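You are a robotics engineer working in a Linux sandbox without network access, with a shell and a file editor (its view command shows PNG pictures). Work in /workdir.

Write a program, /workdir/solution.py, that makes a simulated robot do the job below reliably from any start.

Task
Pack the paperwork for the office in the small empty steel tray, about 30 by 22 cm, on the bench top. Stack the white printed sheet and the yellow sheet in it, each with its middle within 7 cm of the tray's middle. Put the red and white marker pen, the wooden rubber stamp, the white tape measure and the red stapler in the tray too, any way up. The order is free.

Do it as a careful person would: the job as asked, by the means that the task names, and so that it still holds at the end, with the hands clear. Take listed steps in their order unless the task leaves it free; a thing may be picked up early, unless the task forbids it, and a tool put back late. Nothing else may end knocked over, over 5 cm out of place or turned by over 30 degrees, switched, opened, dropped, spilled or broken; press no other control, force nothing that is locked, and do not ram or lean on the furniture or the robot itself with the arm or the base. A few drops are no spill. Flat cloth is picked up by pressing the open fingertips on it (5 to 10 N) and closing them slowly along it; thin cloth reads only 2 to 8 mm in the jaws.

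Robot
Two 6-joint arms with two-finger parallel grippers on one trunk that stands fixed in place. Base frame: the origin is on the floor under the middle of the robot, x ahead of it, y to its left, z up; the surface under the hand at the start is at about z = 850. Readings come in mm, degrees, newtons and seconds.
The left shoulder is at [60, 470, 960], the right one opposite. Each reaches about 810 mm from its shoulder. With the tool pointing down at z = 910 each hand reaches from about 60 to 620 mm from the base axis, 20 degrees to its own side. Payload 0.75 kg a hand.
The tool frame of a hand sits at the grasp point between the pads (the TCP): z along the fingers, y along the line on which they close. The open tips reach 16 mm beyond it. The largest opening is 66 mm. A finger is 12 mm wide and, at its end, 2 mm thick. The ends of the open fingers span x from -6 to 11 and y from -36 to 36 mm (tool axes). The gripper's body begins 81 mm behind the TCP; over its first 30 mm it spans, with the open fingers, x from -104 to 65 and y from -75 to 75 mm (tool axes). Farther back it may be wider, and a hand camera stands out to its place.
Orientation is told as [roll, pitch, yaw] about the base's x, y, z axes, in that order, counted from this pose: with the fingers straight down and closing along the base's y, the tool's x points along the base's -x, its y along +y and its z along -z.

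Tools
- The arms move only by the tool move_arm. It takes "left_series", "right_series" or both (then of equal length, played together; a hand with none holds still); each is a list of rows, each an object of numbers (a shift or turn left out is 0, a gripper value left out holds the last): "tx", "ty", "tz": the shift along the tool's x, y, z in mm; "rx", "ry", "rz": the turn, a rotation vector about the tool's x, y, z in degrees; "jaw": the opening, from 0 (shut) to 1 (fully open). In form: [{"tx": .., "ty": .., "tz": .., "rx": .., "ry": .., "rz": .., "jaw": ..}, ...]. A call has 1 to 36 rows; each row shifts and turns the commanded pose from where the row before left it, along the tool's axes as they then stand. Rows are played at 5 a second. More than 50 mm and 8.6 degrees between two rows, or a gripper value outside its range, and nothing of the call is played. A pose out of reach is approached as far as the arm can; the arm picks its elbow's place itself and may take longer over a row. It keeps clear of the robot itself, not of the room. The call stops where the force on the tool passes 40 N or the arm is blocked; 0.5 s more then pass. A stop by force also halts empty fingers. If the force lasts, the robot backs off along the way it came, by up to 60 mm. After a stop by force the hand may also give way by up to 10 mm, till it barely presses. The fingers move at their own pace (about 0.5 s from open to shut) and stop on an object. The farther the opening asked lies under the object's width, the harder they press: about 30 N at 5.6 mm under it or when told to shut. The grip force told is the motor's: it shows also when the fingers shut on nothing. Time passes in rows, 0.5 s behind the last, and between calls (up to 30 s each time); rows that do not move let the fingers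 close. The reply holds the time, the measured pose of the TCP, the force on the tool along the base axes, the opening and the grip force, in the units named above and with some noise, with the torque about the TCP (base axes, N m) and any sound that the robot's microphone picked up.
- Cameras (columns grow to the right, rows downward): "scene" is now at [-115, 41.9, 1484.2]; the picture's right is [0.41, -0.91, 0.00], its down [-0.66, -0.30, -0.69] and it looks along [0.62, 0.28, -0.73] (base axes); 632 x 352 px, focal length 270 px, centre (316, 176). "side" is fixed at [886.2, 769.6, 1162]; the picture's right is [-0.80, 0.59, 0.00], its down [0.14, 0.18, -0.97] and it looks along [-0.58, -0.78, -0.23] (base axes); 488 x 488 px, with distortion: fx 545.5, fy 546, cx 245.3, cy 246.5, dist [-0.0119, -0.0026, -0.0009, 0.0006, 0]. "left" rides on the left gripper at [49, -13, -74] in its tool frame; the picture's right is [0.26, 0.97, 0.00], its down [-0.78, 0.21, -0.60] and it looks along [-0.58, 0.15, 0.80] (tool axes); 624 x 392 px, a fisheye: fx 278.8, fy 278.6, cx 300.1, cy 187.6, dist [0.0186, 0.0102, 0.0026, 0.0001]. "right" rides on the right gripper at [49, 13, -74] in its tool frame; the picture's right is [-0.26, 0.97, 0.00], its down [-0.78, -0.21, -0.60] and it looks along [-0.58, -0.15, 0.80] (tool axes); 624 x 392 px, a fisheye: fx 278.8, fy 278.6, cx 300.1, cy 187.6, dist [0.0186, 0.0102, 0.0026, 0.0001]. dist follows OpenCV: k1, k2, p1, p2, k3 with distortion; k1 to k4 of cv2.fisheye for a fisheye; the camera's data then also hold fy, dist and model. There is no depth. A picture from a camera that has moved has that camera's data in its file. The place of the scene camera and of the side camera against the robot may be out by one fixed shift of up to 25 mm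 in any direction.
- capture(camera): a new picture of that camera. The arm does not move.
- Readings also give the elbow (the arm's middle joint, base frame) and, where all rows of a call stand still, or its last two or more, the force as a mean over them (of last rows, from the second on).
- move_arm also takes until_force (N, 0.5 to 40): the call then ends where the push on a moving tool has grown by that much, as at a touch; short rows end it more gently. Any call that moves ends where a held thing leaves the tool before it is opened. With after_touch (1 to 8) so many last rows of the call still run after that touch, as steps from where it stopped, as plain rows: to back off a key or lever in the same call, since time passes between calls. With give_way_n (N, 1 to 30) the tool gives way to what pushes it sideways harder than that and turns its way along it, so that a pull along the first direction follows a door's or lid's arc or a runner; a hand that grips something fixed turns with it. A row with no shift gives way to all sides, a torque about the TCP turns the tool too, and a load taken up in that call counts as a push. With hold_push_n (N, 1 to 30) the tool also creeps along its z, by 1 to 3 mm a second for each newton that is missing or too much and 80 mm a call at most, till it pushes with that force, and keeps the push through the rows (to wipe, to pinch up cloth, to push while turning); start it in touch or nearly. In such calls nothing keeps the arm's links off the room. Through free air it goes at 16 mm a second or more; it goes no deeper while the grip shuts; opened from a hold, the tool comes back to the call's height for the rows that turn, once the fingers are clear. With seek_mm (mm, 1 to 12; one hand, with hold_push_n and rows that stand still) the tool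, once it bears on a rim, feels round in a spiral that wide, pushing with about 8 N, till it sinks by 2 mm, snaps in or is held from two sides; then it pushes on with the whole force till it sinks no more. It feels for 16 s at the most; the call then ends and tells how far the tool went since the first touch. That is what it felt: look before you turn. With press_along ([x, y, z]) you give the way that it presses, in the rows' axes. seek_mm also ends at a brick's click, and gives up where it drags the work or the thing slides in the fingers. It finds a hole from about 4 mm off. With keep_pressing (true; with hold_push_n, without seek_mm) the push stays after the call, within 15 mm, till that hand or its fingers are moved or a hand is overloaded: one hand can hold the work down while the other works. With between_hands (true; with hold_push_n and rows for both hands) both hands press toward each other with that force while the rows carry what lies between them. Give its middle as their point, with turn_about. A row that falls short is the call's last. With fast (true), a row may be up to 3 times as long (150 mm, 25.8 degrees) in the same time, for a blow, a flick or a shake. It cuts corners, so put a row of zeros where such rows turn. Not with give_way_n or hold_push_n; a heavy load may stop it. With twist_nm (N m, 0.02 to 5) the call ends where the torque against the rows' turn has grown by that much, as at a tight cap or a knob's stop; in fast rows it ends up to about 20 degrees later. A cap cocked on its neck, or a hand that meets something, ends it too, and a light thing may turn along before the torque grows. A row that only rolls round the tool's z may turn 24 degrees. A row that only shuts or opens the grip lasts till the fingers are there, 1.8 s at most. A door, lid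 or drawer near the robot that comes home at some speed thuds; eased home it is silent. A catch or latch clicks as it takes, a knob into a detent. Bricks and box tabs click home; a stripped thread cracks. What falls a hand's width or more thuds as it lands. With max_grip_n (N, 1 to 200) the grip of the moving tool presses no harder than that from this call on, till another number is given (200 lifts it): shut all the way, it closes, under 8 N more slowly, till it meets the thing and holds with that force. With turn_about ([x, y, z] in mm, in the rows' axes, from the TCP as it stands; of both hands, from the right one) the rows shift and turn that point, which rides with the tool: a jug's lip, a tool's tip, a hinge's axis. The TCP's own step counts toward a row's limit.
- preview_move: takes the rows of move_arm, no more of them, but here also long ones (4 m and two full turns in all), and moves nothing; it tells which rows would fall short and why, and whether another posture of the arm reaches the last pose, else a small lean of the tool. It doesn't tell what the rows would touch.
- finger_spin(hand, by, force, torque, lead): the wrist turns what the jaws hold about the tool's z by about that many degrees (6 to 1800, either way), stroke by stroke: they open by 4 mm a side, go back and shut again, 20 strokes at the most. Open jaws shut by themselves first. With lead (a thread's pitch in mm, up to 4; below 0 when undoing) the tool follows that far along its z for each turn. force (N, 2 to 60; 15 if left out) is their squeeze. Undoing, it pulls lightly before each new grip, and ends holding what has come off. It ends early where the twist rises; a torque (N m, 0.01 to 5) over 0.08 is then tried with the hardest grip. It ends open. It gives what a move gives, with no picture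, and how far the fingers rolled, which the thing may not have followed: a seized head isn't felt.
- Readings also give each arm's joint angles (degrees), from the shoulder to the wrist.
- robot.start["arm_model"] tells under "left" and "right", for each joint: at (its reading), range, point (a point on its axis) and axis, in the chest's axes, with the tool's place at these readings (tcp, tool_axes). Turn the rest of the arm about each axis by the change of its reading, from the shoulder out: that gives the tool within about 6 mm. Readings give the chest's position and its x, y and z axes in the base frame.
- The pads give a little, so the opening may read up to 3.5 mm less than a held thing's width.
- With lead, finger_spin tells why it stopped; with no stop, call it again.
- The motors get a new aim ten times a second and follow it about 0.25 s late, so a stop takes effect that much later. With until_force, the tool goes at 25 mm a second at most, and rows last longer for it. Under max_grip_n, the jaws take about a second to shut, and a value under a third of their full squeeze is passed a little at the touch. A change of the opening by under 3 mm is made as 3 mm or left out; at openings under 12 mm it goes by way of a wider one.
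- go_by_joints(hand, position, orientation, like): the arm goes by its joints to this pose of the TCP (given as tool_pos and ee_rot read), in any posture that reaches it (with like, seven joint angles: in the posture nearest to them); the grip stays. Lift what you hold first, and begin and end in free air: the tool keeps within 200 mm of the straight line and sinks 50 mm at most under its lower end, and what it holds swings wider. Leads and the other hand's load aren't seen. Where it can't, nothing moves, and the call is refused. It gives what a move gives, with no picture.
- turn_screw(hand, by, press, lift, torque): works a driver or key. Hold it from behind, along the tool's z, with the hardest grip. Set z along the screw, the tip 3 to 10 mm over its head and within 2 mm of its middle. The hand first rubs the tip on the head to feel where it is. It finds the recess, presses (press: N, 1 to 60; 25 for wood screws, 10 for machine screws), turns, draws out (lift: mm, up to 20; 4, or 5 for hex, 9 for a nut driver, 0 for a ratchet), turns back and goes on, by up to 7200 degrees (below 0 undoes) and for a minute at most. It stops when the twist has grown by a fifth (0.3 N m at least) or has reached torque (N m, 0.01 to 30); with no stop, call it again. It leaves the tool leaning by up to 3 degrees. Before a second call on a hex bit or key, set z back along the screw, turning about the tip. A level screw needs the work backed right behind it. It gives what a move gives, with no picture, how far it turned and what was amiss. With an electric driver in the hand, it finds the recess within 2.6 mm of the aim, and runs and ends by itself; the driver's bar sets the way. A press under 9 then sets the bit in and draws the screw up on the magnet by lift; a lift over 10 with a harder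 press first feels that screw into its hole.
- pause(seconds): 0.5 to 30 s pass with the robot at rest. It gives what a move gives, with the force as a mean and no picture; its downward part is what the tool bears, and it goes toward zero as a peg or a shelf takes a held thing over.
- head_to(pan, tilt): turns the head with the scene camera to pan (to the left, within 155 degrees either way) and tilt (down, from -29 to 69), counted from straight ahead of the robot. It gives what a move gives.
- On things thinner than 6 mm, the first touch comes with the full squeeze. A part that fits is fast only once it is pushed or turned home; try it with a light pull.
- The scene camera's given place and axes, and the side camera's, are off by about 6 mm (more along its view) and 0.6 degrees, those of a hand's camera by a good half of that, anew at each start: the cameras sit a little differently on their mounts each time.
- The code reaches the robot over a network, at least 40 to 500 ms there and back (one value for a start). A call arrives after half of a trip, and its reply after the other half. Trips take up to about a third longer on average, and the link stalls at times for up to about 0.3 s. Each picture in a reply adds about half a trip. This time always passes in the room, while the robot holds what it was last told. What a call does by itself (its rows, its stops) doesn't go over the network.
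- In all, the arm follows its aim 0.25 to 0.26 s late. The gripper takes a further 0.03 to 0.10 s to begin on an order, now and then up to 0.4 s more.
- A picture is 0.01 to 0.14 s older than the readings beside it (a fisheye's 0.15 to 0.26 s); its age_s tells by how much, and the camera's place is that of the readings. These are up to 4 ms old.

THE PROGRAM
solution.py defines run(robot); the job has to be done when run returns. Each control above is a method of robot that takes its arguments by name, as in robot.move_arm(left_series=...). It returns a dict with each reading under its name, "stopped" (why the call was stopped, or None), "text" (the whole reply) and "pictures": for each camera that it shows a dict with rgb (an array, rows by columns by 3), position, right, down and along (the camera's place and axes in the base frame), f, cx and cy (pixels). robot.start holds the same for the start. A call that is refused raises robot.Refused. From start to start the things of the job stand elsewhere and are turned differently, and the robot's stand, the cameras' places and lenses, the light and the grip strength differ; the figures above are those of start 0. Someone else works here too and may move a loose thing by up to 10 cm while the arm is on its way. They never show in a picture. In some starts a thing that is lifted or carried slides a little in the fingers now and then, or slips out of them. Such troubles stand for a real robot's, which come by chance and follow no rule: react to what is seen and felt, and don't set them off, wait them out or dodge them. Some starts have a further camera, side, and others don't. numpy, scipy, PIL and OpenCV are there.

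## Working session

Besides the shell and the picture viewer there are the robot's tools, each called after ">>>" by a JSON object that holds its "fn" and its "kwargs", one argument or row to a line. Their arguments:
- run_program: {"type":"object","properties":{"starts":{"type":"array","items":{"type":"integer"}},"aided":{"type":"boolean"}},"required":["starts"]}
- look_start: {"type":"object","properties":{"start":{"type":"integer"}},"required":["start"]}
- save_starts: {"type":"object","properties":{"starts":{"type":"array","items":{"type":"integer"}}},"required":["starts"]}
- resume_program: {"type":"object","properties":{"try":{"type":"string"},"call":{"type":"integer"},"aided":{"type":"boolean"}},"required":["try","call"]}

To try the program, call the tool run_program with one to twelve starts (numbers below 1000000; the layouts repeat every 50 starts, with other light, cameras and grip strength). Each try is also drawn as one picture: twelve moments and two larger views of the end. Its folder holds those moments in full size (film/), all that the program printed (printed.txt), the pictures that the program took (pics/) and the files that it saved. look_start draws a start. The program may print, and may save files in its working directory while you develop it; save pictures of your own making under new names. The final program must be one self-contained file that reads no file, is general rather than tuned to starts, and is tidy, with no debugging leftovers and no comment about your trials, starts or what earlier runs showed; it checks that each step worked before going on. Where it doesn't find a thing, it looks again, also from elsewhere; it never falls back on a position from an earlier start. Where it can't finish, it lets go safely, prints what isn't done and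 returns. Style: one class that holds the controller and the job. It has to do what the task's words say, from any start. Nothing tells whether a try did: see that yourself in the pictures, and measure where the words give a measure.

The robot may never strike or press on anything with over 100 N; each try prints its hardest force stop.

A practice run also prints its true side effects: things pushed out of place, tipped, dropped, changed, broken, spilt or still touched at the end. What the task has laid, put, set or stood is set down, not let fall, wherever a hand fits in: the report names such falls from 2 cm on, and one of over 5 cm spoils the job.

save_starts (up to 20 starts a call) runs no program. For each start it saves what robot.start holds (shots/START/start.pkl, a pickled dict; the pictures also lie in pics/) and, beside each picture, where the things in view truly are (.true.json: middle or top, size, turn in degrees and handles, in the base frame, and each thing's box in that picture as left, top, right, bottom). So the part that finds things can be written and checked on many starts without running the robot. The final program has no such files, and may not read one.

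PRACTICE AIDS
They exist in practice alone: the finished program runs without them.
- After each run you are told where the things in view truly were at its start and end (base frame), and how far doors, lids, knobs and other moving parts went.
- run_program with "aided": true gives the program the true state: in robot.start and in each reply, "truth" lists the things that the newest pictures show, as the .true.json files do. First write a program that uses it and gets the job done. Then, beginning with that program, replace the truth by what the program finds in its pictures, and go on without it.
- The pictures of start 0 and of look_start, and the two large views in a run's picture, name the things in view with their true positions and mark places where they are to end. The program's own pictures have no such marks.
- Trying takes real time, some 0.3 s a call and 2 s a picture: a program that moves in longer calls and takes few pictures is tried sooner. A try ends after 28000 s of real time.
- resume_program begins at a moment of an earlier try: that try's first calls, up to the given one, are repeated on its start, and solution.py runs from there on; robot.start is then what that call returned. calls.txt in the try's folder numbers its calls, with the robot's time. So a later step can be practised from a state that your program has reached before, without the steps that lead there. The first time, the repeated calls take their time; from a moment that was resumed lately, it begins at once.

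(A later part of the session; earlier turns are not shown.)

```bash
cd /workdir && cat src/00_head.py src/10_motion.py
```

```text
"""Packs two sheets, a marker, a stamp, a tape measure and a stapler into the steel tray.

Lengths are in mm, angles in degrees and places in the robot's base frame, unless noted.
"""
from contextlib import suppress
from functools import lru_cache
from itertools import combinations, product
from types import SimpleNamespace

import cv2
import numpy as np
from scipy import ndimage
from scipy.spatial.transform import Rotation

BENCH, UP = 850.0, np.array([0.0, 0.0, 1.0])
HANDS = ("left", "right")

# The arms. Joints: waist, shoulder, elbow, forearm roll, wrist pitch, wrist roll.
SIDE = {"left": -1, "right": 1}
SHOULDER = {hand: np.array([60.0, -470.0 * SIDE[hand], 960.0]) for hand in HANDS}
UPPER_ARM, FOREARM, HAND_LENGTH, ARM_BEND = 305.85, 300.0, 199.75, 11.23
JOINT_LOW = np.array([-60, -60, 22, -150, 10, -171])
JOINT_HIGH = np.array([100, 67, 165, 150, 120, 171])
JOINT_SPARE = 2.8
JOINT_FRICTION = np.array([0.1, 0.85, 0.7, 0.1, 0.5, 0.3])
JOINT_STIFFNESS = np.array([4600.0, 4000.0])  # N mm per degree, shoulder and elbow
FULL_OPENING = 66.0
FINGER = np.array([(x, y, z) for xs, thickness, z in (((-3, 8), 3, 16), ((-36, 29), 24, -48), ((-36, 29), 24, -58))
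                   for x in xs for y in (0, thickness)], float)
PARKED = np.array([-8.0, -12.0, 96.0, 0.0, 96.0, 0.0])
SURVEY = np.array([
    [0, -12, 88, 0, 108, 0], [20, 0, 100, -20, 58, 30], [58, 5, 72, -8, 104, 10], [50, 10, 84, 22, 66, -110],
    [32, 18, 60, -18, 94, -85], [28, 32, 50, 15, 112, -10], [52, 20, 60, 18, 94, 85], [8, 12, 66, 15, 96, 95],
    [-18, 28, 48, 0, 70, 168], [-2, 38, 42, -8, 50, 165], [12, 26, 50, 12, 76, 150], [22, 38, 42, 8, 50, 160],
    [32, 26, 50, -10, 72, 168], [44, 36, 44, 10, 56, 155]], float)
# The rest of the hand, as balls in the tool's axes: rail, camera, bracket and wrist.
BODY = np.array([(x, y, -84, 13) for x in (-14, 14) for y in range(-66, 67, 22)]
                + [(x, y, -74, 11) for x in (40, 56) for y in (-13, 13)]
                + [(x, y, z, 15) for x, z in ((-92, -103), (-68, -113), (-92, -122)) for y in (-24, 0, 24)]
                + [(0, 0, z, 40) for z in (-130, -165, -200)], float)
PAD = np.array([2.5, 0.0, 5.0])
TRAVEL_HEIGHT, HOVER = BENCH + 150, 70.0
AMPLE_GAP, LEAST_GAP = 38.0, 18.0  # between a carried thing and what it passes
EASY_REACH, FULL_REACH = 575.0, 594.0  # from shoulder to wrist
SHEET_HOVER, SHEET_CREASE, SHEET_LEEWAY, PAPER_DEPTH = 155.0, 14.0, 62.0, 4.0
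SHEET_PRESS = 12.0  # N
ATTEMPTS, NEARBY = 8, 170.0

# Calibration: how far joint offsets and camera mounts are expected to be out, for hand cameras and the head's.
OFFSET_SPREAD = {True: [1, 0.3, 0.4, 4, 2, 2, 3, 3, 3, 0.3, 0.3, 0.3], False: [1] * 6 + [15, 15, 15, 0.7, 0.7, 0.7]}
SLACK_SPREAD = [0.6, 0.6, 0.6, 0.08, 0.08, 0.08]
PIXEL_SHIFT = 0.5

# The map of the bench.
CELL, MAP_ORIGIN, MAP_SHAPE = 2.0, np.array([150.0, -650.0]), (376, 651)
LAYER, LAYERS = 5.0, 30

# The things, built of parts: colour, the axes in which the part is round, its middle, its half sizes, its pitch.
TRAY_HALF, TRAY_FLOOR = np.array([150.0, 110.0]), 3.0
PARTS = {
    "tray": [("edge", "", (149, 0, 44), (2.5, 102, 1), 0), ("edge", "", (-149, 0, 44), (2.5, 102, 1), 0),
             ("edge", "", (0, 109, 44), (142, 2.5, 1), 0), ("edge", "", (0, -109, 44), (142, 2.5, 1), 0)],
    "sheet": [("white", "", (0, 0, 0), (105, 74, 0), 0)],
    "print": [("ink", "", (0, 0, 10), (88, 60, 0), 0)],
    "dye": [("yellow", "", (0, 0, 15), (98, 72, 0), 0)],
    "stapler": [("red", "", (0, 0, 46), (68, 15.5, 8), 7), ("dark", "", (0, 0, 5), (74, 18, 5), 0)],
    "tape measure": [("dark", "xz", (0, 0, 32), (35, 15, 33), 0), ("dark", "", (0, 0, 15), (35, 15, 16), 0),
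                     ("white", "xz", (0, 17, 31), (28, 1, 28), 0), ("white", "xz", (0, -17, 31), (28, 1, 28), 0),
                     ("white", "xyz", (23, 0, 59), (10, 8, 4), 40), ("dark", "", (0, -18.5, 31), (19, 0, 13), 0)],
    "stamp": [("wood", "", (0, 0, 10), (30, 15, 10), 0), ("wood", "xy", (0, 0, 36), (8, 8, 16), 0),
              ("wood", "xyz", (0, 0, 61), (15.5, 15.5, 17), 0)],
    "marker": [("red", "yz", (44, 0, 9), (23.5, 9, 9), 0), ("red", "yz", (-64, 0, 9), (3.5, 8, 8), 0),
               ("white", "yz", (-21, 0, 9), (39.5, 8, 8), 0)]}
SHEETS = ("white sheet", "yellow sheet")
SOLIDS = ("tape measure", "marker", "stapler", "stamp")
ITEMS = SHEETS + SOLIDS
# The ways a thing can lie, as roll and pitch.
ATTITUDES = {kind: [(0, 0)] for kind in PARTS} | {
    "stamp": [(0, 0), (90, 0)], "stapler": [(0, 0), (90, 0), (-90, 0)], "tape measure": [(0, 0), (90, 0)]}
GOOD_MATCH = {"tray": 0.38, "sheet": 0.5, "print": 0.3, "dye": 0.62,
              "marker": 0.55, "stamp": 0.55, "stapler": 0.5, "tape measure": 0.45}
YELLOW_TINT = 0.2
GUESSES = dict.fromkeys(PARTS, 1) | {"marker": 6, "stamp": 6, "stapler": 3, "tape measure": 25}
# Where a thing can be gripped: point, the axis along which the fingers close (None for any), width, penalty.
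GRIPS = {
    "sheet": [((x, y, 0), 0, 6, 2 * abs(x) ** 0.5 + (y / 14) ** 2)  # the longer of unequal halves sags and tucks under
              for x, y in [*product((0, -15, 15, -30, 30), (0, -15, 15)), (0, -45), (0, 45), (-65, 0), (65, 0)]],
    "marker": [((x, 0, 9), 1, 17, abs(x) / 12) for x in (0, -15, 15, -35, 35)],
    "stamp": [((0, 0, 60), None, 31, 0)],
    "stapler": [((x, 0, 41 - x / 8), 1, 33, ((x - 5) / 22) ** 2) for x in (5, -15, 25, -40, 50)]
    + [((25, 0, 26), 2, 52, 0)],
    "tape measure": [((0, 0, 42), 1, 34, 0), ((0, 0, 53), 1, 34, 1), ((-16, 0, 48), 1, 34, 2), ((16, 0, 48), 1, 34, 2),
                     ((0, 0, 51), 0, FULL_OPENING, 10)]}


class Packer:
    """The controller and the job."""

    def __init__(self, robot):
        self.robot = robot
        self.reply = robot.start
        self.offsets = {camera: np.zeros(12) for camera in HANDS + ("scene",)}
        self.aim = {hand: self.read_pose(hand) for hand in HANDS}
        self.goal = {hand: self.joints(hand) for hand in HANDS}
        self.lead, self.trim = ({hand: np.zeros(6) for hand in HANDS} for _ in range(2))
        self.things, self.ground, self.front = {}, np.zeros(MAP_SHAPE), np.inf
        self.mount = {}
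        for hand in HANDS:
            place, axes = self.read_pose(hand)
            picture = robot.start["pictures"][hand]
            self.mount[hand] = (axes.T @ (picture["position"] - place), axes.T @ self.picture_axes(picture))

    # ------------------------------------------------------------------ kinematics

    @staticmethod
    def turn(axis, degrees):
        """Rotation matrices about x, y or z, for one angle or an array of them."""
        angle = np.radians(degrees)
        k = "xyz".index(axis)
        i, j = (k + 1) % 3, (k + 2) % 3
        matrix = np.zeros(np.shape(angle) + (3, 3))
        matrix[..., k, k] = 1
        matrix[..., i, i] = matrix[..., j, j] = np.cos(angle)
        matrix[..., j, i] = np.sin(angle)
        matrix[..., i, j] = -np.sin(angle)
        return matrix

    @staticmethod
    def twist(vector):
        return Rotation.from_rotvec(vector, degrees=True).as_matrix()

    @staticmethod
    def untwist(matrix):
        return Rotation.from_matrix(matrix).as_rotvec(degrees=True)

    def forward(self, hand, joints):
        """The tool's place and axes at these joint angles."""
        q, side = np.moveaxis(np.asarray(joints, float), -1, 0), SIDE[hand]
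        waist = self.turn("z", side * q[0])
        upper = waist @ self.turn("y", q[1] + ARM_BEND)
        lower = waist @ self.turn("y", q[1] + q[2])
        axes = lower @ self.turn("z", side * q[3]) @ self.turn("y", q[4]) @ self.turn("z", side * q[5])
        place = SHOULDER[hand] + upper[..., 2] * UPPER_ARM + lower[..., 2] * FOREARM + axes[..., 2] * HAND_LENGTH
        return place, axes

    def inverse(self, hand, place, axes):
        """Joint angles for tool poses, and whether each pose is within reach."""
        side = SIDE[hand]
        x, y, z = np.moveaxis(place - axes[..., 2] * HAND_LENGTH - SHOULDER[hand], -1, 0)
        cosine = (x * x + y * y + z * z - UPPER_ARM ** 2 - FOREARM ** 2) / (2 * UPPER_ARM * FOREARM)
        bend = np.arccos(np.clip(cosine, -1, 1))
        lean = np.arctan2(np.hypot(x, y), z) - np.arctan2(FOREARM * np.sin(bend), UPPER_ARM + FOREARM * np.cos(bend))
        waist, lean, bend = np.degrees([np.arctan2(y, x), lean, bend])
        wrist = np.swapaxes(self.turn("z", waist) @ self.turn("y", lean + bend), -1, -2) @ axes
        joints = np.stack([
            side * waist, lean - ARM_BEND, bend + ARM_BEND,
            side * np.degrees(np.arctan2(wrist[..., 1, 2], wrist[..., 0, 2])),
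            np.degrees(np.arccos(np.clip(wrist[..., 2, 2], -1, 1))),
            side * np.degrees(np.arctan2(wrist[..., 2, 1], -wrist[..., 2, 0]))], -1)
        read = joints - self.offsets[hand][:6]
        return joints, ((read >= JOINT_LOW) & (read <= JOINT_HIGH)).all(-1)

    # ------------------------------------------------------------------ readings

    def read_pose(self, hand):
        """The tool's pose as the motors tell it."""
        turned = Rotation.from_euler("xyz", self.reply[hand + "_ee_rot"], degrees=True).as_matrix()
        return np.array(self.reply[hand + "_tool_pos"], float), turned @ self.turn("y", 180)

    def read_joints(self, hand):
        return np.delete(np.array(self.reply[hand + "_joint angles"], float), 2)

    def joints(self, hand):
        return self.read_joints(hand) + self.offsets[hand][:6]

    def pose(self, hand):
        """The tool's pose, corrected by the calibration."""
        return self.forward(hand, self.joints(hand))

    def opening(self, hand):
        return self.reply[hand + "_width"]

    # ------------------------------------------------------------------ motion

    def went_through(self, hand):
        """Whether the last call ran to its end; after a stop, moves count from where the arm is."""
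        if self.reply["stopped"]:
            self.aim[hand], self.goal[hand], self.lead[hand] = self.read_pose(hand), self.joints(hand), np.zeros(6)
        return not self.reply["stopped"]

    def play(self, hand, rows):
        """Plays rows; False if the robot refused or stopped them."""
        for first in range(0, len(rows), 36):
            try:
                self.reply = self.robot.move_arm(**{hand + "_series": rows[first:first + 36]})
            except self.robot.Refused:
                self.reply = dict(self.reply, stopped="refused")
            if not self.went_through(hand):
                return False
        return True

    def anchor(self, hand):
        """In free air: states the aim absolutely, as rows that fall short leave the robot counting from elsewhere."""
        place, axes = self.aim[hand]
        angles = Rotation.from_matrix(axes @ self.turn("y", 180)).as_euler("xyz", degrees=True)
        with suppress(self.robot.Refused):
            self.reply = self.robot.go_by_joints(hand=hand, position=place.tolist(), orientation=angles.tolist(),
                                                 like=list(self.reply[hand + "_joint angles"]))
            self.went_through(hand)

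    def take_up_lag(self, hand):
        """In free air: counts from where the arm really is, so that the next move makes up for its lag."""
        self.trim[hand] += self.goal[hand] - self.joints(hand)
        self.goal[hand] = self.joints(hand)

    def follow(self, hand, path):
        """Moves through a list of joint angles, aiming ahead of each joint by what its friction holds back."""
        rows = []
        for joints in path:
            self.lead[hand] = np.clip(self.lead[hand] + (joints - self.goal[hand]) / 0.3, -1, 1)
            self.goal[hand] = joints
            ahead = self.lead[hand] * JOINT_FRICTION + self.trim[hand]
            aim = np.clip(joints - self.offsets[hand][:6] + ahead, JOINT_LOW - JOINT_SPARE, JOINT_HIGH + JOINT_SPARE)
            place, axes = self.forward(hand, aim)
            last_place, last_axes = self.aim[hand]
            swing = self.untwist(last_axes.T @ axes)
            parts = int(max(np.linalg.norm(place - last_place) / 49, np.linalg.norm(swing) / 8.5)) + 1
            for part in range(parts):
                shift = (last_axes @ self.twist(swing * part / parts)).T @ (place - last_place)
                rows.append(dict(zip(("tx", "ty", "tz", "rx", "ry", "rz"), (np.r_[shift, swing] / parts).tolist())))
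            self.aim[hand] = place, axes
        return self.play(hand, rows)

    @staticmethod
    def ease(steps):
        """Shares of a way that takes so many steps at full speed, with a gentle start and end."""
        count = int(np.ceil(steps)) + 2
        speed = np.minimum(np.minimum(np.arange(1, count + 1), np.arange(count, 0, -1) - 0.5), 3)
        return np.cumsum(speed) / speed.sum()

    def even_path(self, hand, stations):
        """A path through a list of joint angles along which the tool moves at an even pace."""
        corners = [self.goal[hand], *stations]
        path = np.concatenate([np.linspace(a, b, 6) for a, b in zip(corners, corners[1:])])
        places, axes = self.forward(hand, path)
        turns = np.linalg.norm(self.untwist(np.swapaxes(axes[:-1], 1, 2) @ axes[1:]), axis=1)
        steps = np.r_[0, np.cumsum(np.maximum(np.linalg.norm(np.diff(places, axis=0), axis=1) / 40, turns / 7.8))]
        moments = self.ease(steps[-1]) * steps[-1]
        return np.array([np.interp(moments, steps, angles) for angles in path.T]).T

    def hop(self, hand, joints):
        """Goes to these joint angles first up and then down.

        Where shoulder and elbow of a stretched arm turn opposite ways, their friction reads as a large force.
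        """
        top = joints.copy()
        top[1:3] = np.minimum(self.goal[hand], joints)[1:3] - 2
        for way, station in ((-1, top), (1, joints)):
            self.lead[hand][1:3] = way
            if not self.follow(hand, self.even_path(hand, [station])):
                return False
        return True

    def pass_along(self, hand, path):
        """Follows a path through free air, hopping on after a stop unless the arm is blocked or its load is gone."""
        moving, opening = True, self.opening(hand)
        for _ in range(6):
            if moving and self.follow(hand, path):
                return True
            if "blocked" in self.reply["stopped"] or self.opening(hand) < opening / 2:
                break
            if moving:
                path = path[min(abs(path - self.goal[hand]).sum(1).argmin() + 3, len(path) - 1):]
            moving = self.hop(hand, path[0])
        return False

    def lifted(self, hand, joints):
        """These joint angles with the shoulder raised until the whole hand is at travelling height."""
        tries = joints - np.outer(np.arange(0, 40, 0.5), np.eye(6)[1])
        places, axes = self.forward(hand, tries)
        balls = self.hand_balls(FULL_OPENING)
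        return tries[np.argmax((places[:, 2:] + axes[:, 2] @ balls[:, :3].T - balls[:, 3]).min(1) > TRAVEL_HEIGHT)]

    def travel(self, hand, joints):
        """Goes up, over and down to these joint angles, with the other arm out of the way."""
        other = HANDS[hand == "left"]
        if abs(self.goal[other] - PARKED).max() > 10 and joints is not PARKED:
            self.travel(other, PARKED)
        self.trim[hand] = np.zeros(6)
        if self.goal[hand][2] < min(42, joints[2] - 8):
            self.hop(hand, self.goal[hand] + (50 - self.goal[hand][2]) * np.array([0, -0.7, 1, 0, -0.3, 0]))
        stations = [self.lifted(hand, station) for station in np.linspace(self.goal[hand], joints, 9)]
        return self.pass_along(hand, self.even_path(hand, stations + [joints]))

    def line_to(self, hand, place, axes, step):
        """Moves the tool along a straight line, as far as it reaches."""
        start, start_axes = self.forward(hand, self.goal[hand])
        swing = self.untwist(start_axes.T @ axes)
        shares = self.ease(max(np.linalg.norm(place - start) / step, np.linalg.norm(swing) / 6))[:, None]
        path, reached = self.inverse(hand, start + shares * (place - start), start_axes @ self.twist(shares * swing))
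        path = path[np.logical_and.accumulate(reached)]
        return len(path) > 0 and self.follow(hand, path) and reached.all()

    def set_opening(self, hand, opening, step=FULL_OPENING):
        """Moves the fingers, by no less than the step in each row."""
        rows = max(int(abs(opening - self.opening(hand)) / step), 1)
        openings = np.linspace(self.opening(hand), opening, rows + 1)[1:]
        return self.play(hand, [{"jaw": float(np.clip(o / FULL_OPENING, 0, 1))} for o in openings])

    def press(self, hand, force):
        """Bears down with shoulder and elbow alone, so that the wrist keeps both fingertips level."""
        joints = self.goal[hand].copy()
        reach = np.linalg.norm((self.forward(hand, joints)[0] - SHOULDER[hand])[:2])
        levers = np.array([reach, reach - UPPER_ARM * np.sin(np.radians(joints[1] + ARM_BEND))])
        joints[1:3] += force * levers / JOINT_STIFFNESS
        self.lead[hand] *= [0, 1, 1, 0, 0, 0]
        return self.follow(hand, np.linspace(self.goal[hand], joints, 4)[1:])
```

```bash
cd /workdir && cat src/60_job.py src/90_run.py
```

```text
    # ------------------------------------------------------------------ handling

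    def approach(self, plan):
        """Goes over a thing and corrects the grasp by a picture; False if that belies a place that is not sure."""
        hand, thing = plan.hand, self.things[plan.name]
        above = self.raised(hand, plan.place, plan.axes, plan.hover)
        if not self.travel(hand, self.inverse(hand, above, plan.axes)[0]):
            return False
        self.anchor(hand)
        self.set_opening(hand, plan.opening)
        if not self.confirm(plan.name, self.look(hand)):
            return plan.sure
        seen = self.things[plan.name]
        spin = self.turn("z", seen.yaw - thing.yaw)
        plan.place, plan.axes = seen.place + spin @ (plan.place - thing.place), spin @ plan.axes
        return True

    def lower_to(self, hand, place, axes, leeway):
        """Comes down to a pose in stages, making up for the arm's lag; False if held up by more than the leeway."""
        for rise, step in ((22, 14), (0, 7)):
            self.take_up_lag(hand)
            for _ in range(2):
                if self.line_to(hand, self.raised(hand, place, axes, rise), axes, step):
                    break
            if self.pose(hand)[0][2] > place[2] + rise + leeway:
                return False
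        return True

    def slide_on(self, plan):
        """Slides the fingers, tips first, over the tapering top of a thing whose body is too wide for them."""
        top = self.things[plan.name].axes[:, 2]
        return (self.lower_to(plan.hand, plan.place + 22 * top, plan.axes, 12)
                and self.line_to(plan.hand, plan.place - 18 * top, plan.axes, 4))

    def pinch(self, hand):
        """Presses the fingertips on a sheet and slowly closes them along it."""
        for _ in range(3):
            self.press(hand, SHEET_PRESS)
            if self.set_opening(hand, 0, step=3.4):
                break
        self.press(hand, -SHEET_PRESS)

    def holds(self, plan):
        least, most = (0.5, 8) if plan.flat else (0.6 * plan.width, plan.width + 15)
        return least < self.opening(plan.hand) < most

    def take(self, plan):
        """Comes down on a thing and pinches or grips it; returns whether it is held as planned."""
        hand, too_wide = plan.hand, plan.width == FULL_OPENING
        if not (self.slide_on(plan) if too_wide else self.lower_to(hand, plan.place, plan.axes, 12)):
            return False
        if plan.flat:
            self.pinch(hand)
            return self.holds(plan)
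        self.set_opening(hand, plan.width - 4, step=6)
        self.set_opening(hand, 0)
        return self.holds(plan) and (plan.sure or self.off_centre(self.things[plan.name], self.look(hand)) <= 30)

    def haul(self, plan):
        """Slides the held thing a little toward the shoulder, by the freest way."""
        inward = (SHOULDER[plan.hand] - plan.place) * (1, 1, 0)
        angles = np.arange(-45, 46, 15)
        steps = 22 * self.turn("z", angles) @ inward / np.linalg.norm(inward) / np.cos(np.radians(angles))[:, None]
        gaps = [self.clearance(plan.field, plan.place + n * steps, plan.axes[None], plan.balls) for n in (1, 2)]
        step = steps[np.argmax(np.min(gaps, 0, initial=30) - abs(angles) / 8)]
        self.line_to(plan.hand, plan.place, plan.axes, 7)
        plan.place = plan.place + step
        self.note_shift(plan.name, step[:2])
        self.line_to(plan.hand, plan.place, plan.axes, 4)

    def lift(self, plan):
        """Lifts the held thing to the start of its route; if it is too far out for the shoulder, draws it nearer."""
        hand = plan.hand
        for _ in range(7):
            shoulder = self.joints(hand)[1]
            self.line_to(hand, *self.forward(hand, plan.route[0]), 14)
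            if not self.holds(plan):
                break
            if self.joints(hand)[1] < plan.route[0][1] + 2.5:
                self.take_up_lag(hand)
                return True
            if self.joints(hand)[1] < shoulder - 1.5:
                self.take_up_lag(hand)
            else:
                self.haul(plan)
                route = self.route(plan)
                plan.route = plan.route if route is None else route
        return False

    def turn_back(self, plan):
        passed = abs(plan.route - self.goal[plan.hand]).sum(1).argmin()
        self.pass_along(plan.hand, self.even_path(plan.hand, plan.route[passed::-1]))

    def deliver(self, plan):
        """Carries the held thing along its route and lowers it, to another spot if the tray has been moved."""
        hand = plan.hand
        for _ in range(3):
            if not (self.lift(plan) and self.pass_along(hand, plan.route[1:]) and self.holds(plan)):
                break
            if not (plan.in_tray and self.tray_moved(self.look(hand))):
                rise = SHEET_CREASE if plan.flat else PAPER_DEPTH * plan.in_tray  # pressed paper slips away
                place = self.raised(hand, plan.end_place, plan.end_axes, rise)
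                return self.lower_to(hand, place, plan.end_axes, 25) and self.holds(plan)
            self.turn_back(plan)
            amended = self.plan_for(plan.name, [plan])
            if amended is None:
                break
            vars(plan).update(vars(amended))
        return False

    def let_go(self, plan):
        """Opens the fingers gently and withdraws upward; they open wide only where they drag nothing along."""
        hand = plan.hand
        spare, rises = (12, (26, plan.hover)) if plan.flat else (18, (plan.hover,))
        self.set_opening(hand, max(plan.width, self.opening(hand)) + spare, step=5.5)
        place, axes = self.pose(hand)
        for rise in rises:
            self.line_to(hand, self.raised(hand, place, axes, rise), axes, 14)
            self.set_opening(hand, FULL_OPENING)

    def check_delivery(self, plan):
        """Looks where a thing that has been set down really lies; if it is hidden, it counts as where it was let go."""
        name, thing, view = plan.name, self.things[plan.name], self.look(plan.hand)
        self.things[name] = laid = self.lay(thing.kind, thing.attitude, plan.end_spot, plan.end_yaw)
        if plan.in_tray:
            self.tray_moved(view)
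        if plan.flat:
            self.spot_in(name, [view], laid.spot, 130)
        if not (self.packed(name) if plan.flat else self.confirm(name, view)):
            self.spot_in(name, [view] + self.look_around(laid.spot), laid.spot, 130)
        self.things.setdefault(name, laid)

    def transfer(self, plan):
        """Takes a thing and sets it down as planned (True), or else where it was; then finds out where it is."""
        hand = plan.hand
        taken = self.take(plan)
        delivered = taken and self.deliver(plan)
        if taken and not delivered and self.holds(plan):
            self.turn_back(plan)
            self.lower_to(hand, plan.place, plan.axes, np.inf)
        spot = self.pose(hand)[0][:2]
        self.let_go(plan)
        if delivered:
            self.check_delivery(plan)
        else:
            self.seek(plan.name, spot)
        return delivered

    # ------------------------------------------------------------------ the job

    def pack(self, name):
        """Sets one thing down in the tray, trying other grasps where one fails."""
        tried, last, set_down = [], None, True
        for _ in range(ATTEMPTS):
            if not {name, "tray"} <= set(self.things) or (self.packed(name) and set_down):
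                return
            thing, plan = self.things[name], self.plan(name, tried)
            if plan is None:
                return
            plan.sure = last is not None and self.apart(last, thing) < 30  # a closer look has borne out its place
            last = thing
            if self.approach(plan):
                tried.append((plan.hand, plan.place, plan.axes))
                set_down = self.transfer(plan)
            else:
                self.seek(name, thing.spot)

    def do_job(self):
        self.take_stock()
        for group in (SHEETS, SOLIDS):
            for name in group:
                self.pack(name)
            if not all(map(self.packed, group)):
                self.take_stock()
                for name in group:
                    self.pack(name)
        for hand in HANDS:
            self.travel(hand, PARKED)
        left_out = [name for name in ITEMS if not self.packed(name)]
        print("Not in the tray: " + ", ".join(left_out) if left_out else "Everything is in the tray.")


def run(robot):
    Packer(robot).do_job()
```

```bash
cd /workdir && cat src/50_plan.py src/55_track.py
```

```text
    # ------------------------------------------------------------------ planning

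    def tray_margin(self, points):
        """How far points lie inside the tray's walls; negative outside."""
        tray = self.things["tray"]
        return (TRAY_HALF - abs((points[..., :2] - tray.spot) @ tray.axes[:2, :2])).min(-1)

    @staticmethod
    def raised(hand, places, axes, rise, limit=FULL_REACH):
        """Where the tool comes from or goes to: above these places, in the plane of its pads, and within reach."""
        way = UP - axes[..., 2:, 1] * axes[..., 1]
        low = places - axes[..., 2] * HAND_LENGTH - SHOULDER[hand]
        high = low + rise * way / way[..., 2:]
        limit = np.maximum(np.linalg.norm(low, axis=-1, keepdims=True) + rise / 100, limit)
        share = np.sqrt(limit ** 2 - high[..., 2:] ** 2) / np.linalg.norm(high[..., :2], axis=-1, keepdims=True)
        return places + high - low - high * (1, 1, 0) * np.maximum(1 - share, 0)

    def strain(self, hand, places, axes, hover):
        """A penalty for poses near the arm's limits; infinite where the pose or the way to it is out of reach."""
        joints, reached = self.inverse(hand, np.stack([places, self.raised(hand, places, axes, hover)]), axes)
        read = joints - self.offsets[hand][:6]
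        spare = np.minimum(read - JOINT_LOW, JOINT_HIGH - read).min((0, -1))
        penalty = (np.maximum(46 - joints[0, ..., 2], 0) / 8) ** 2 + np.maximum(6 - spare, 0) / 2
        return np.where(reached.all(0), penalty, np.inf)

    def crowding(self, hand, field, places, axes, balls, wanted):
        """A penalty for coming nearer to obstacles than wanted, at these poses or on the way to them."""
        way = [self.raised(hand, places, axes, rise) for rise in (0, 20, 45)]
        gap = np.min([self.clearance(field, stage, axes, balls) for stage in way], 0)
        return 4 * (1 - np.clip(gap / wanted, 0, 1)) ** 2 + 3 * np.maximum(4 - gap, 0)

    def grasps(self, hand, thing, field, others):
        """The better ways for a hand to take a thing."""
        flexible = thing.kind in ("stapler", "tape measure") and thing.attitude == (0, 0)
        flat = thing.kind == "sheet"
        leans = np.array(list(product(range(-60, 61, 5), range(-40, 41, 8) if flexible else [0],
                                      [0] if flat else (0, -10, 10, -20, 20))))
        turns = self.turn("z", leans[:, 2]) @ self.turn("x", leans[:, 1]) @ self.turn("y", 180 + leans[:, 0])
        hover = SHEET_HOVER if flat else HOVER
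        awkward = (leans[:, 0] / (20 if flat else 30)) ** 2 + abs(leans) @ (0, 0.2, 0.14 if flexible else 0.5)
        floor = BENCH + TRAY_FLOOR * (self.tray_margin(thing.spot) > 0) + (1 if flat else 3)
        options = []
        for point, closing, width, penalty in GRIPS[thing.kind]:
            if closing is None:
                headings = np.arange(0, 360, 15)
            elif abs(thing.axes[2, closing]) < 0.3:
                headings = np.degrees(np.arctan2(*thing.axes[1::-1, closing])) + np.array([90, -90])
            else:
                continue
            axes = (self.turn("z", headings)[:, None] @ turns).reshape(-1, 3, 3)
            places = thing.place + thing.axes @ point - axes @ PAD
            opening = min(width + 30, FULL_OPENING)
            balls = self.hand_balls(opening)
            places[:, 2] = np.maximum(places[:, 2], floor - (axes[:, 2] @ balls[balls[:, 3] == 0, :3].T).min(1))
            costs = penalty + np.tile(awkward, len(headings)) + self.strain(hand, places, axes, hover)
            if width == FULL_OPENING:
                costs[axes[..., 2] @ thing.axes[:, 2] > -0.3] = np.inf
            keep = np.flatnonzero(np.isfinite(costs))
            costs[keep] += (self.crowding(hand, field, places[keep], axes[keep], balls, 9)
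                            + self.crowding(hand, others, places[keep], axes[keep], balls, 20))
            options += [SimpleNamespace(hand=hand, place=places[n], axes=axes[n], width=width, opening=opening,
                                        flat=flat, hover=hover, cost=costs[n], lean=leans[n % len(leans)])
                        for n in keep]
        options.sort(key=lambda grasp: grasp.cost)
        return [grasp for pitch in set(leans[:, 0]) for grasp in [g for g in options if g.lean[0] == pitch][:3]]

    def resting_places(self, thing, in_tray):
        """Spots, turns about the vertical and penalties for setting a thing down in the tray or else beside it."""
        tray = self.things["tray"]
        if in_tray:
            step = 8 if thing.kind == "sheet" else 14
            spots = tray.spot + step * np.array(list(product(range(-9, 10), range(-6, 7)))) @ tray.axes[:2, :2].T
        else:
            spots = np.array(list(product(self.front + np.arange(10, 280, 18), tray.spot[1] - np.arange(130, 400, 18))))
        yaws = np.add.outer((0, 180), range(-12, 13, 4)).ravel() if thing.kind == "sheet" else np.arange(0, 360, 15)
        turns = np.tile(tray.yaw + yaws - thing.yaw, len(spots))
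        spots = spots.repeat(len(yaws), 0)
        rim = cv2.convexHull(np.float32(self.surface(thing)[:, :2] - thing.spot))[:, 0]
        rims = spots[:, None] + rim @ self.turn("z", -turns)[:, :2, :2]
        reach = spots - SHOULDER["left"][:2]
        distance, from_middle = np.linalg.norm([reach, spots - tray.spot], axis=2)
        if in_tray:
            keep = self.tray_margin(rims).min(1) > 10
            if thing.kind == "sheet":
                costs = (from_middle / 30) ** 2
            else:
                costs = (900 - np.linalg.norm(spots - SHOULDER["right"][:2], axis=1)) / 250
                costs += abs(self.tray_margin(spots) - 75) / 40
            if thing.kind in ("marker", "stamp"):
                # Light things roll or topple off the crease that pinching leaves across the middle of a sheet.
                costs += np.clip(100 - abs((spots - tray.spot) @ tray.axes[:2, 0]), 0, 60) / 20
        else:
            keep = (rims[..., 0].min(1) > self.front - 15) & (from_middle < self.apart(thing, tray) - 30)
            across = np.sin(np.radians(thing.yaw + turns) - np.arctan2(reach[:, 1], reach[:, 0]))
            costs = 7 + np.maximum(distance - 550, 0) / 40 * (1 + 2 * across ** 2)
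        return spots[keep], turns[keep], costs[keep]

    def route(self, plan):
        """A low but free way from the grasp to the release that keeps the thing level, as joint angles, or None."""
        hand, ends = plan.hand, ((plan.place, plan.axes), (plan.end_place, plan.end_axes))
        rolls = [self.inverse(hand, *end)[0] @ (1, 0, 0, 0, 0, -1) * SIDE[hand] for end in ends]
        turn = plan.turn + 360 * round((rolls[1] - rolls[0] - plan.turn) / 360)
        best, best_gap = None, LEAST_GAP
        for rise in [SHEET_HOVER] if plan.flat else range(46, 131, 14):
            start, end = (self.raised(hand, place, axes, rise, limit) - axes[:, 2] * HAND_LENGTH
                          for (place, axes), limit in zip(ends, (EASY_REACH, FULL_REACH)))
            shares = np.r_[0, self.ease(np.linalg.norm(end - start) / 22 + abs(turn) / 8)]
            axes = self.turn("z", shares * turn) @ plan.axes
            places = start + shares[:, None] * (end - start) + axes[..., 2] * HAND_LENGTH
            joints, reached = self.inverse(hand, places, axes)
            if reached.all() and abs(np.diff(joints, axis=0)).max() < 40:
                gap = self.clearance(plan.field, places, axes, plan.balls).min()
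                if gap > AMPLE_GAP:
                    return joints
                if gap > best_gap:
                    best, best_gap = joints, gap + 3
        return best

    def plan_for(self, name, grasps):
        """The best way to bring a thing by one of these grasps into the tray, or else nearer to it; or None."""
        thing, field = self.things[name], self.distances(without=name)
        resting = {in_tray: self.resting_places(thing, in_tray) for in_tray in (True, False)}
        best, bound = None, 60
        for grasp, in_tray in product(sorted(grasps, key=lambda grasp: grasp.cost), resting):
            hand, (spots, turns, costs) = grasp.hand, resting[in_tray]
            spins, foot = self.turn("z", turns), np.r_[thing.spot, BENCH]
            places = np.insert(spots, 2, BENCH + TRAY_FLOOR * in_tray, axis=1) + spins @ (grasp.place - foot)
            axes = spins @ grasp.axes
            roll = self.inverse(hand, places, axes)[0][:, 5] - self.inverse(hand, grasp.place, grasp.axes)[0][5]
            costs = costs + grasp.cost + self.strain(hand, places, axes, grasp.hover) + abs(roll) / 150
            keep = np.flatnonzero(costs < bound)
            load = np.insert((self.surface(thing, 22) - grasp.place) @ grasp.axes, 3, 0, axis=1)
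            balls = np.r_[self.hand_balls(grasp.width + 18), load]
            costs[keep] += self.crowding(hand, field, places[keep], axes[keep], balls, 20)
            for n in keep[np.argsort(costs[keep])[:12]]:
                if costs[n] >= bound:
                    break
                plan = SimpleNamespace(**dict(
                    vars(grasp), end_place=places[n], end_axes=axes[n], end_spot=spots[n], end_yaw=thing.yaw + turns[n],
                    turn=turns[n], in_tray=in_tray, field=field, balls=balls, name=name))
                plan.route = self.route(plan)
                if plan.route is not None:
                    best, bound = plan, costs[n]
        return best

    def plan(self, name, tried):
        """The best plan for a thing among all grasps, with those like the ones tried counting as worse."""
        fields = self.distances(), self.distances(without=name)
        grasps = [grasp for hand in HANDS for grasp in self.grasps(hand, self.things[name], *fields)]
        for grasp, (hand, place, axes) in product(grasps, tried):
            if grasp.hand == hand and np.linalg.norm(grasp.place - place) < 20:
                grasp.cost += max(1.5 - np.linalg.norm(self.untwist(axes.T @ grasp.axes)) / 20, 0)
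        return self.plan_for(name, grasps)

    # ------------------------------------------------------------------ keeping track of things

    @staticmethod
    def apart(first, second):
        return np.linalg.norm(first.spot - second.spot)

    def note_shift(self, name, shift):
        thing = self.things[name]
        self.things[name] = self.lay(thing.kind, thing.attitude, thing.spot + shift, thing.yaw)

    def packed(self, name):
        if name not in self.things or "tray" not in self.things:
            return False
        thing = self.things[name]
        if name in SHEETS:
            return self.apart(thing, self.things["tray"]) < SHEET_LEEWAY
        astride = thing.radius > 60 and self.tray_margin(self.surface(thing)).min() < -16
        return self.tray_margin(thing.spot) > 0 and not astride

    def spot_in(self, name, views, near=(0, 0), reach=np.inf):
        """Looks for a thing in these views, within reach of a spot; notes a good match and returns the best."""
        def allowed(spots):
            return (np.linalg.norm(spots - near, axis=-1) < reach) & (spots[..., 0] > 200) & (spots[..., 0] < 860)

        def on_bare_bench(spots):
            taken = [self.things[other].spot for other in ("tray",) + SHEETS if other in self.things]
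            return np.all([allowed(spots)] + [np.linalg.norm(spots - spot, axis=-1) > 150 for spot in taken], 0)

        self.things.pop(name, None)
        match = self.find("sheet", views, on_bare_bench) if name in SHEETS else self.find(name, views, allowed)
        if self.good(match):
            self.things[name] = match
        elif name in SHEETS and "tray" in self.things:
            # Paper hardly stands out from the steel, but its print or its dye does.
            for kind in ("print", "dye"):
                mark = self.find(kind, views, lambda spots: allowed(spots) & (self.tray_margin(spots) > -60))
                if self.good(mark) and SHEETS[int(self.tint(mark, views) > YELLOW_TINT)] == name:
                    self.things[name] = self.lay("sheet", mark.attitude, mark.spot, mark.yaw)
        return match

    def seek_widely(self, name, views):
        """Looks for a thing all over the bench, and takes a closer look at a doubtful match."""
        match = self.spot_in(name, views)
        if match and name not in self.things:
            self.spot_in(name, self.look_around(match.spot), match.spot, NEARBY)

    def seek(self, name, near):
        """Finds a thing anew: first around a spot, then all over the bench."""
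        self.spot_in(name, self.look_around(near), near, NEARBY)
        if name not in self.things:
            self.seek_widely(name, self.survey())

    def confirm(self, name, view):
        """Whether a view shows the thing where it is thought to be; if so, its place is corrected."""
        thing = self.things[name]
        close = self.fit(thing, [view], np.degrees(np.arange(-6, 7, 2) / thing.radius), 16, 1.5, leash=50)
        loose = self.fit(thing, [view], [0], 70, 2.0, leash=500)
        if not self.good(close, 0.8) or self.apart(close, thing) > 12 or self.apart(loose, thing) > 28:
            return False
        self.things[name] = close
        return True

    def off_centre(self, thing, view):
        """By how much a gripped thing with red parts lies along its length from where it should."""
        red, errors = self.colours(view)["red"] > 100, []
        for shift, yaw in product(range(-70, 71, 10), (0, -8, 8)):
            drawing, axes = np.zeros_like(view.clear), self.turn("z", yaw) @ thing.axes
            for colour, points in self.shape(thing.kind, 10):
                if colour == "red":
                    pixels = self.project(view, thing.place + (points + (shift, 0, 0)) @ axes.T)
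                    cv2.fillConvexPoly(drawing, cv2.convexHull(np.int32(pixels)), 1)
            error = 500 + np.count_nonzero((drawing != red) * view.clear)
            errors.append((error * (1 + (shift / 50) ** 2), abs(shift)))
        return min(errors)[1]

    def tray_moved(self, view):
        """Whether the tray has been moved; if so, notes the new place of it and of what it holds."""
        old = self.things["tray"]
        in_place = self.confirm("tray", view)
        self.things["tray"] = old
        if in_place:
            return False
        views = [view, self.look("scene")]
        new = self.refine(self.fit(old, views, range(-24, 25, 2), 111, 3.0), views)
        if not self.good(new, 0.8) or new.score < self.refine(old, views).score + 0.1:
            return False
        for name in filter(self.packed, ITEMS):
            self.note_shift(name, new.spot - old.spot)
        self.things["tray"] = new
        return True

    def take_stock(self):
        """Surveys the bench, calibrates, finds the tray and what is not in it yet, and maps all else."""
        views = self.survey()
        if not self.calibrate(views):
            return
        wanted = [name for name in ITEMS if not self.packed(name)]
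        self.things = {name: self.things[name] for name in ITEMS if name not in wanted}
        for name in ["tray"] + wanted:
            self.seek_widely(name, views)
        found = [self.things[name] for name in wanted if name in self.things]
        sheets = [thing for thing in found if thing.kind == "sheet"]
        if len(sheets) == len(SHEETS):
            self.things.update(zip(SHEETS, sorted(sheets, key=lambda sheet: self.tint(sheet, views))))
        if found and "tray" in self.things:
            self.front = min(self.front, *(self.surface(thing)[:, 0].min() for thing in found))
            self.ground = self.map_ground(views)
```

```bash
cd /workdir && cat src/40_map.py; cat tools/dry5.py; cat tools/job.py; cat exp/x8.py; wc tools/devtail.py; ls runs | tail -30
```

```text
    # ------------------------------------------------------------------ obstacles

    def background_pixels(self, view):
        """The clear pixels of a view that show neither a thing of the job nor the gap in front of the bench."""
        clear = view.clear.copy()
        solids = [self.surface(thing, 20) for thing in self.things.values()]
        solids = [np.r_[points, points * (1, 1, 0) + (0, 0, BENCH)] for points in solids]
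        solids += [np.array(list(product((x, x + 100), (y, y + 100), [BENCH])))
                   for x in self.front - np.array([110, 210, 310]) for y in range(-900, 900, 100)]
        for points in solids:
            if ((points - view.place) @ view.axes[:, 2]).min() > 0:
                cv2.fillConvexPoly(clear, cv2.convexHull(np.int32(self.project(view, points))), 0)
        return cv2.erode(clear, np.ones((5, 5)))

    def disagreement(self, views, masks, height):
        """For each cell of the map, how unlike the views are in texture and brightness at this height."""
        points, sums = self.grid(height), np.zeros((6,) + MAP_SHAPE, np.float32)
        for view, mask in zip(views, masks):
            pixels, rays = self.project(view, points), np.float32(view.place) - points
            light = self.sample(view.light, pixels)
            band = cv2.GaussianBlur(light, (0, 0), 0.8) - cv2.GaussianBlur(light, (0, 0), 2.2)
            band /= np.sqrt(cv2.GaussianBlur(band * band, (0, 0), 2.5) + 2e-5)
            steepness = rays[..., 2] / np.sqrt(np.einsum("ijk,ijk->ij", rays, rays))
            weight = cv2.erode(self.sample(mask, pixels), np.ones((7, 7))) * np.clip(3 * steepness - 1.2, 0, 1)
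            light = np.tanh(light / 0.6)
            sums += weight, weight ** 2, weight * band, (weight * band) ** 2, weight * light, weight * light ** 2
        pairs = sums[0] ** 2 - sums[1] + 2
        likeness = (sums[2] ** 2 - sums[3]) / pairs
        spread = np.sqrt((sums[5] * sums[0] - sums[4] ** 2 + 0.12) / pairs)
        return cv2.GaussianBlur(0.6 * spread - likeness, (0, 0), 1.5)[::2, ::2], sums[0, ::2, ::2] > 1.5

    def map_ground(self, views):
        """The heights of everything else on the bench, by a plane sweep with semi-global smoothing."""
        masks = [self.background_pixels(view) for view in views]
        costs, seen = map(np.dstack, zip(*(self.disagreement(views, masks, BENCH + LAYER * k) for k in range(26))))
        costs[..., 0] -= np.where(seen[..., 0], 0.06, 0.3)
        totals = np.zeros_like(costs)
        for quarter in range(4):
            run = np.zeros_like(np.rot90(costs, quarter)[0])
            for cost, total in zip(np.rot90(costs, quarter), np.rot90(totals, quarter)):
                run = cost + np.minimum(np.minimum(run, ndimage.minimum_filter1d(run, 3) + 0.15), 1)
                run -= run.min(1, keepdims=True)
                total += run
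        heights = ndimage.grey_opening(LAYER * totals.argmin(2), 3)
        heights = heights.repeat(2, 0).repeat(2, 1)[:MAP_SHAPE[0], :MAP_SHAPE[1]]
        heights[(heights <= 2 * LAYER) | (self.tray_margin(self.grid(BENCH)) > -20)] = 0
        for thing in self.things.values():
            heights[self.cells(self.surface(thing, 1.3))] = 0
        return heights

    @staticmethod
    def cells(points):
        return tuple(np.clip(np.int32((points[..., k] - MAP_ORIGIN[k]) / CELL + 0.5), 0, MAP_SHAPE[k] - 1)
                     for k in (0, 1))

    def distances(self, without=None):
        """Distance to the nearest obstacle, in layers over the map; negative inside."""
        heights = self.ground.copy()
        for name, thing in self.things.items():
            if name != without and thing.kind != "sheet":
                points = self.surface(thing, 1.3)
                np.maximum.at(heights, self.cells(points), points[:, 2] - BENCH)
        field = np.full((LAYERS,) + MAP_SHAPE, 60, np.float32)
        for k in range(LAYERS):
            solid = np.uint8(heights > LAYER * max(k - 0.5, 0))
            outside, inside = (CELL * cv2.distanceTransform(mask, cv2.DIST_L2, 5).clip(0, 30)
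                               for mask in (1 - solid, solid))
            field[k] = np.minimum(field[k], outside - np.minimum(inside, solid * (heights - LAYER * k)))
            for above in range(1, min(LAYERS - k, 12)):
                field[k + above] = np.minimum(field[k + above], np.hypot(outside, LAYER * above))
        return field

    @staticmethod
    def hand_balls(opening):
        """The hand as balls (x, y, z, radius) in the tool's axes."""
        edges = np.r_[np.linspace(FINGER[:4], FINGER[4:8], 10).reshape(-1, 3), FINGER[8:]] + (0, opening / 2, 0)
        return np.r_[np.insert(np.r_[edges, edges * (1, -1, 1)], 3, 0, axis=1), BODY]

    def clearance(self, field, places, axes, balls):
        """For each tool pose, the least gap between the balls and an obstacle, or the hand's body and the bench."""
        points = np.float32(places)[:, None] + np.float32(balls[:, :3]) @ np.float32(np.swapaxes(axes, 1, 2))
        heights = points[..., 2] - BENCH
        gaps = field[(np.clip(np.int32(heights / LAYER + 0.5), 0, LAYERS - 1),) + self.cells(points)]
        gaps = gaps + np.maximum(heights - LAYER * LAYERS, 0)
        return (np.where(balls[:, 3] > 0, np.minimum(gaps, heights), gaps) - balls[:, 3]).min(1)

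"""plans for a tape that has toppled"""
import sys; sys.path.insert(0,'tools')
from off import *
cv2.setNumThreads(1)
seen=set()
for r in sys.argv[1:]:
    r=os.path.basename(r);lay=int(r[9:])%50
    if lay in seen: continue
    seen.add(lay);rng=np.random.default_rng(lay)
    d=pickle.load(open(f'runs/{r}/data.pkl','rb'));w=d['world']
    P=Packer.__new__(Packer);P.offsets=d['offsets'];P.things,P.front,P.ground=dict(d['history'][0][1]),w['front'],w['ground']
    n='tape measure';t=P.things[n];F=P.distances(without=n)[0].copy();p=P.plan(n,[]);o=f'{lay:2} {t.spot.round()} tilt {np.degrees(np.arcsin(p.axes[2,1])):3.0f} |';k=0
    for _ in range(100):
        s=rng.choice([0,180]);yaw=t.yaw+s+rng.uniform(-45,45)
        m=P.lay(t.kind,(90,0),t.spot,yaw);m=P.lay(t.kind,(90,0),t.spot+(-18,3)+m.axes[:2,2]*rng.uniform(25,60),yaw)
        S=P.surface(m,8)
        if F[P.cells(S)].min()<1 or P.tray_margin(S).max()>-3: continue
        P.things[n]=m;p=P.plan(n,[]);k+=1
        o+=' NONE' if p is None else f' {p.hand[0]}{p.cost:3.0f}'
        if k==6: break
    print(o,flush=True)
def experiment(d):
    d.do_job()
def experiment(d):
    h='left'
    def show(tag):
        F=d.reply[h+'_contact_force'];d.look(h);T=d.truth;t=T['tape measure'];p,ax=d.pose(h)
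        print(tag,d.reply['t'],p.round(),'F',F,'w',d.opening(h),d.reply[h+'_grip_force'],t['centre'],t['yaw'],t['tilt'],'in hand',((np.array(t['centre'])-p)@ax-PAD).round(),T.get('rebound hammer',{}).get('yaw'))
    show('before')
    place,axes=d.pose(h);end=np.array([709.8,247,1036])
    for s in (0.2,0.3,0.4,0.5,0.6,0.75,1):
        d.line_to(h,place+s*(end-place),axes,14);show('up')
  94  331 5630 tools/devtail.py
041_start109
041_start111
041_start112
042_start106
043_start106
043_start113
043_start114
043_start115
043_start117
043_start118
044_start117
045_start117
045_start119
045_start120
045_start121
045_start122
045_start123
046_start124
046_start125
046_start128
046_start129
046_start131
046_start132
047_start133
047_start134
047_start135
047_start136
047_start137
047_start180
048_start180
```

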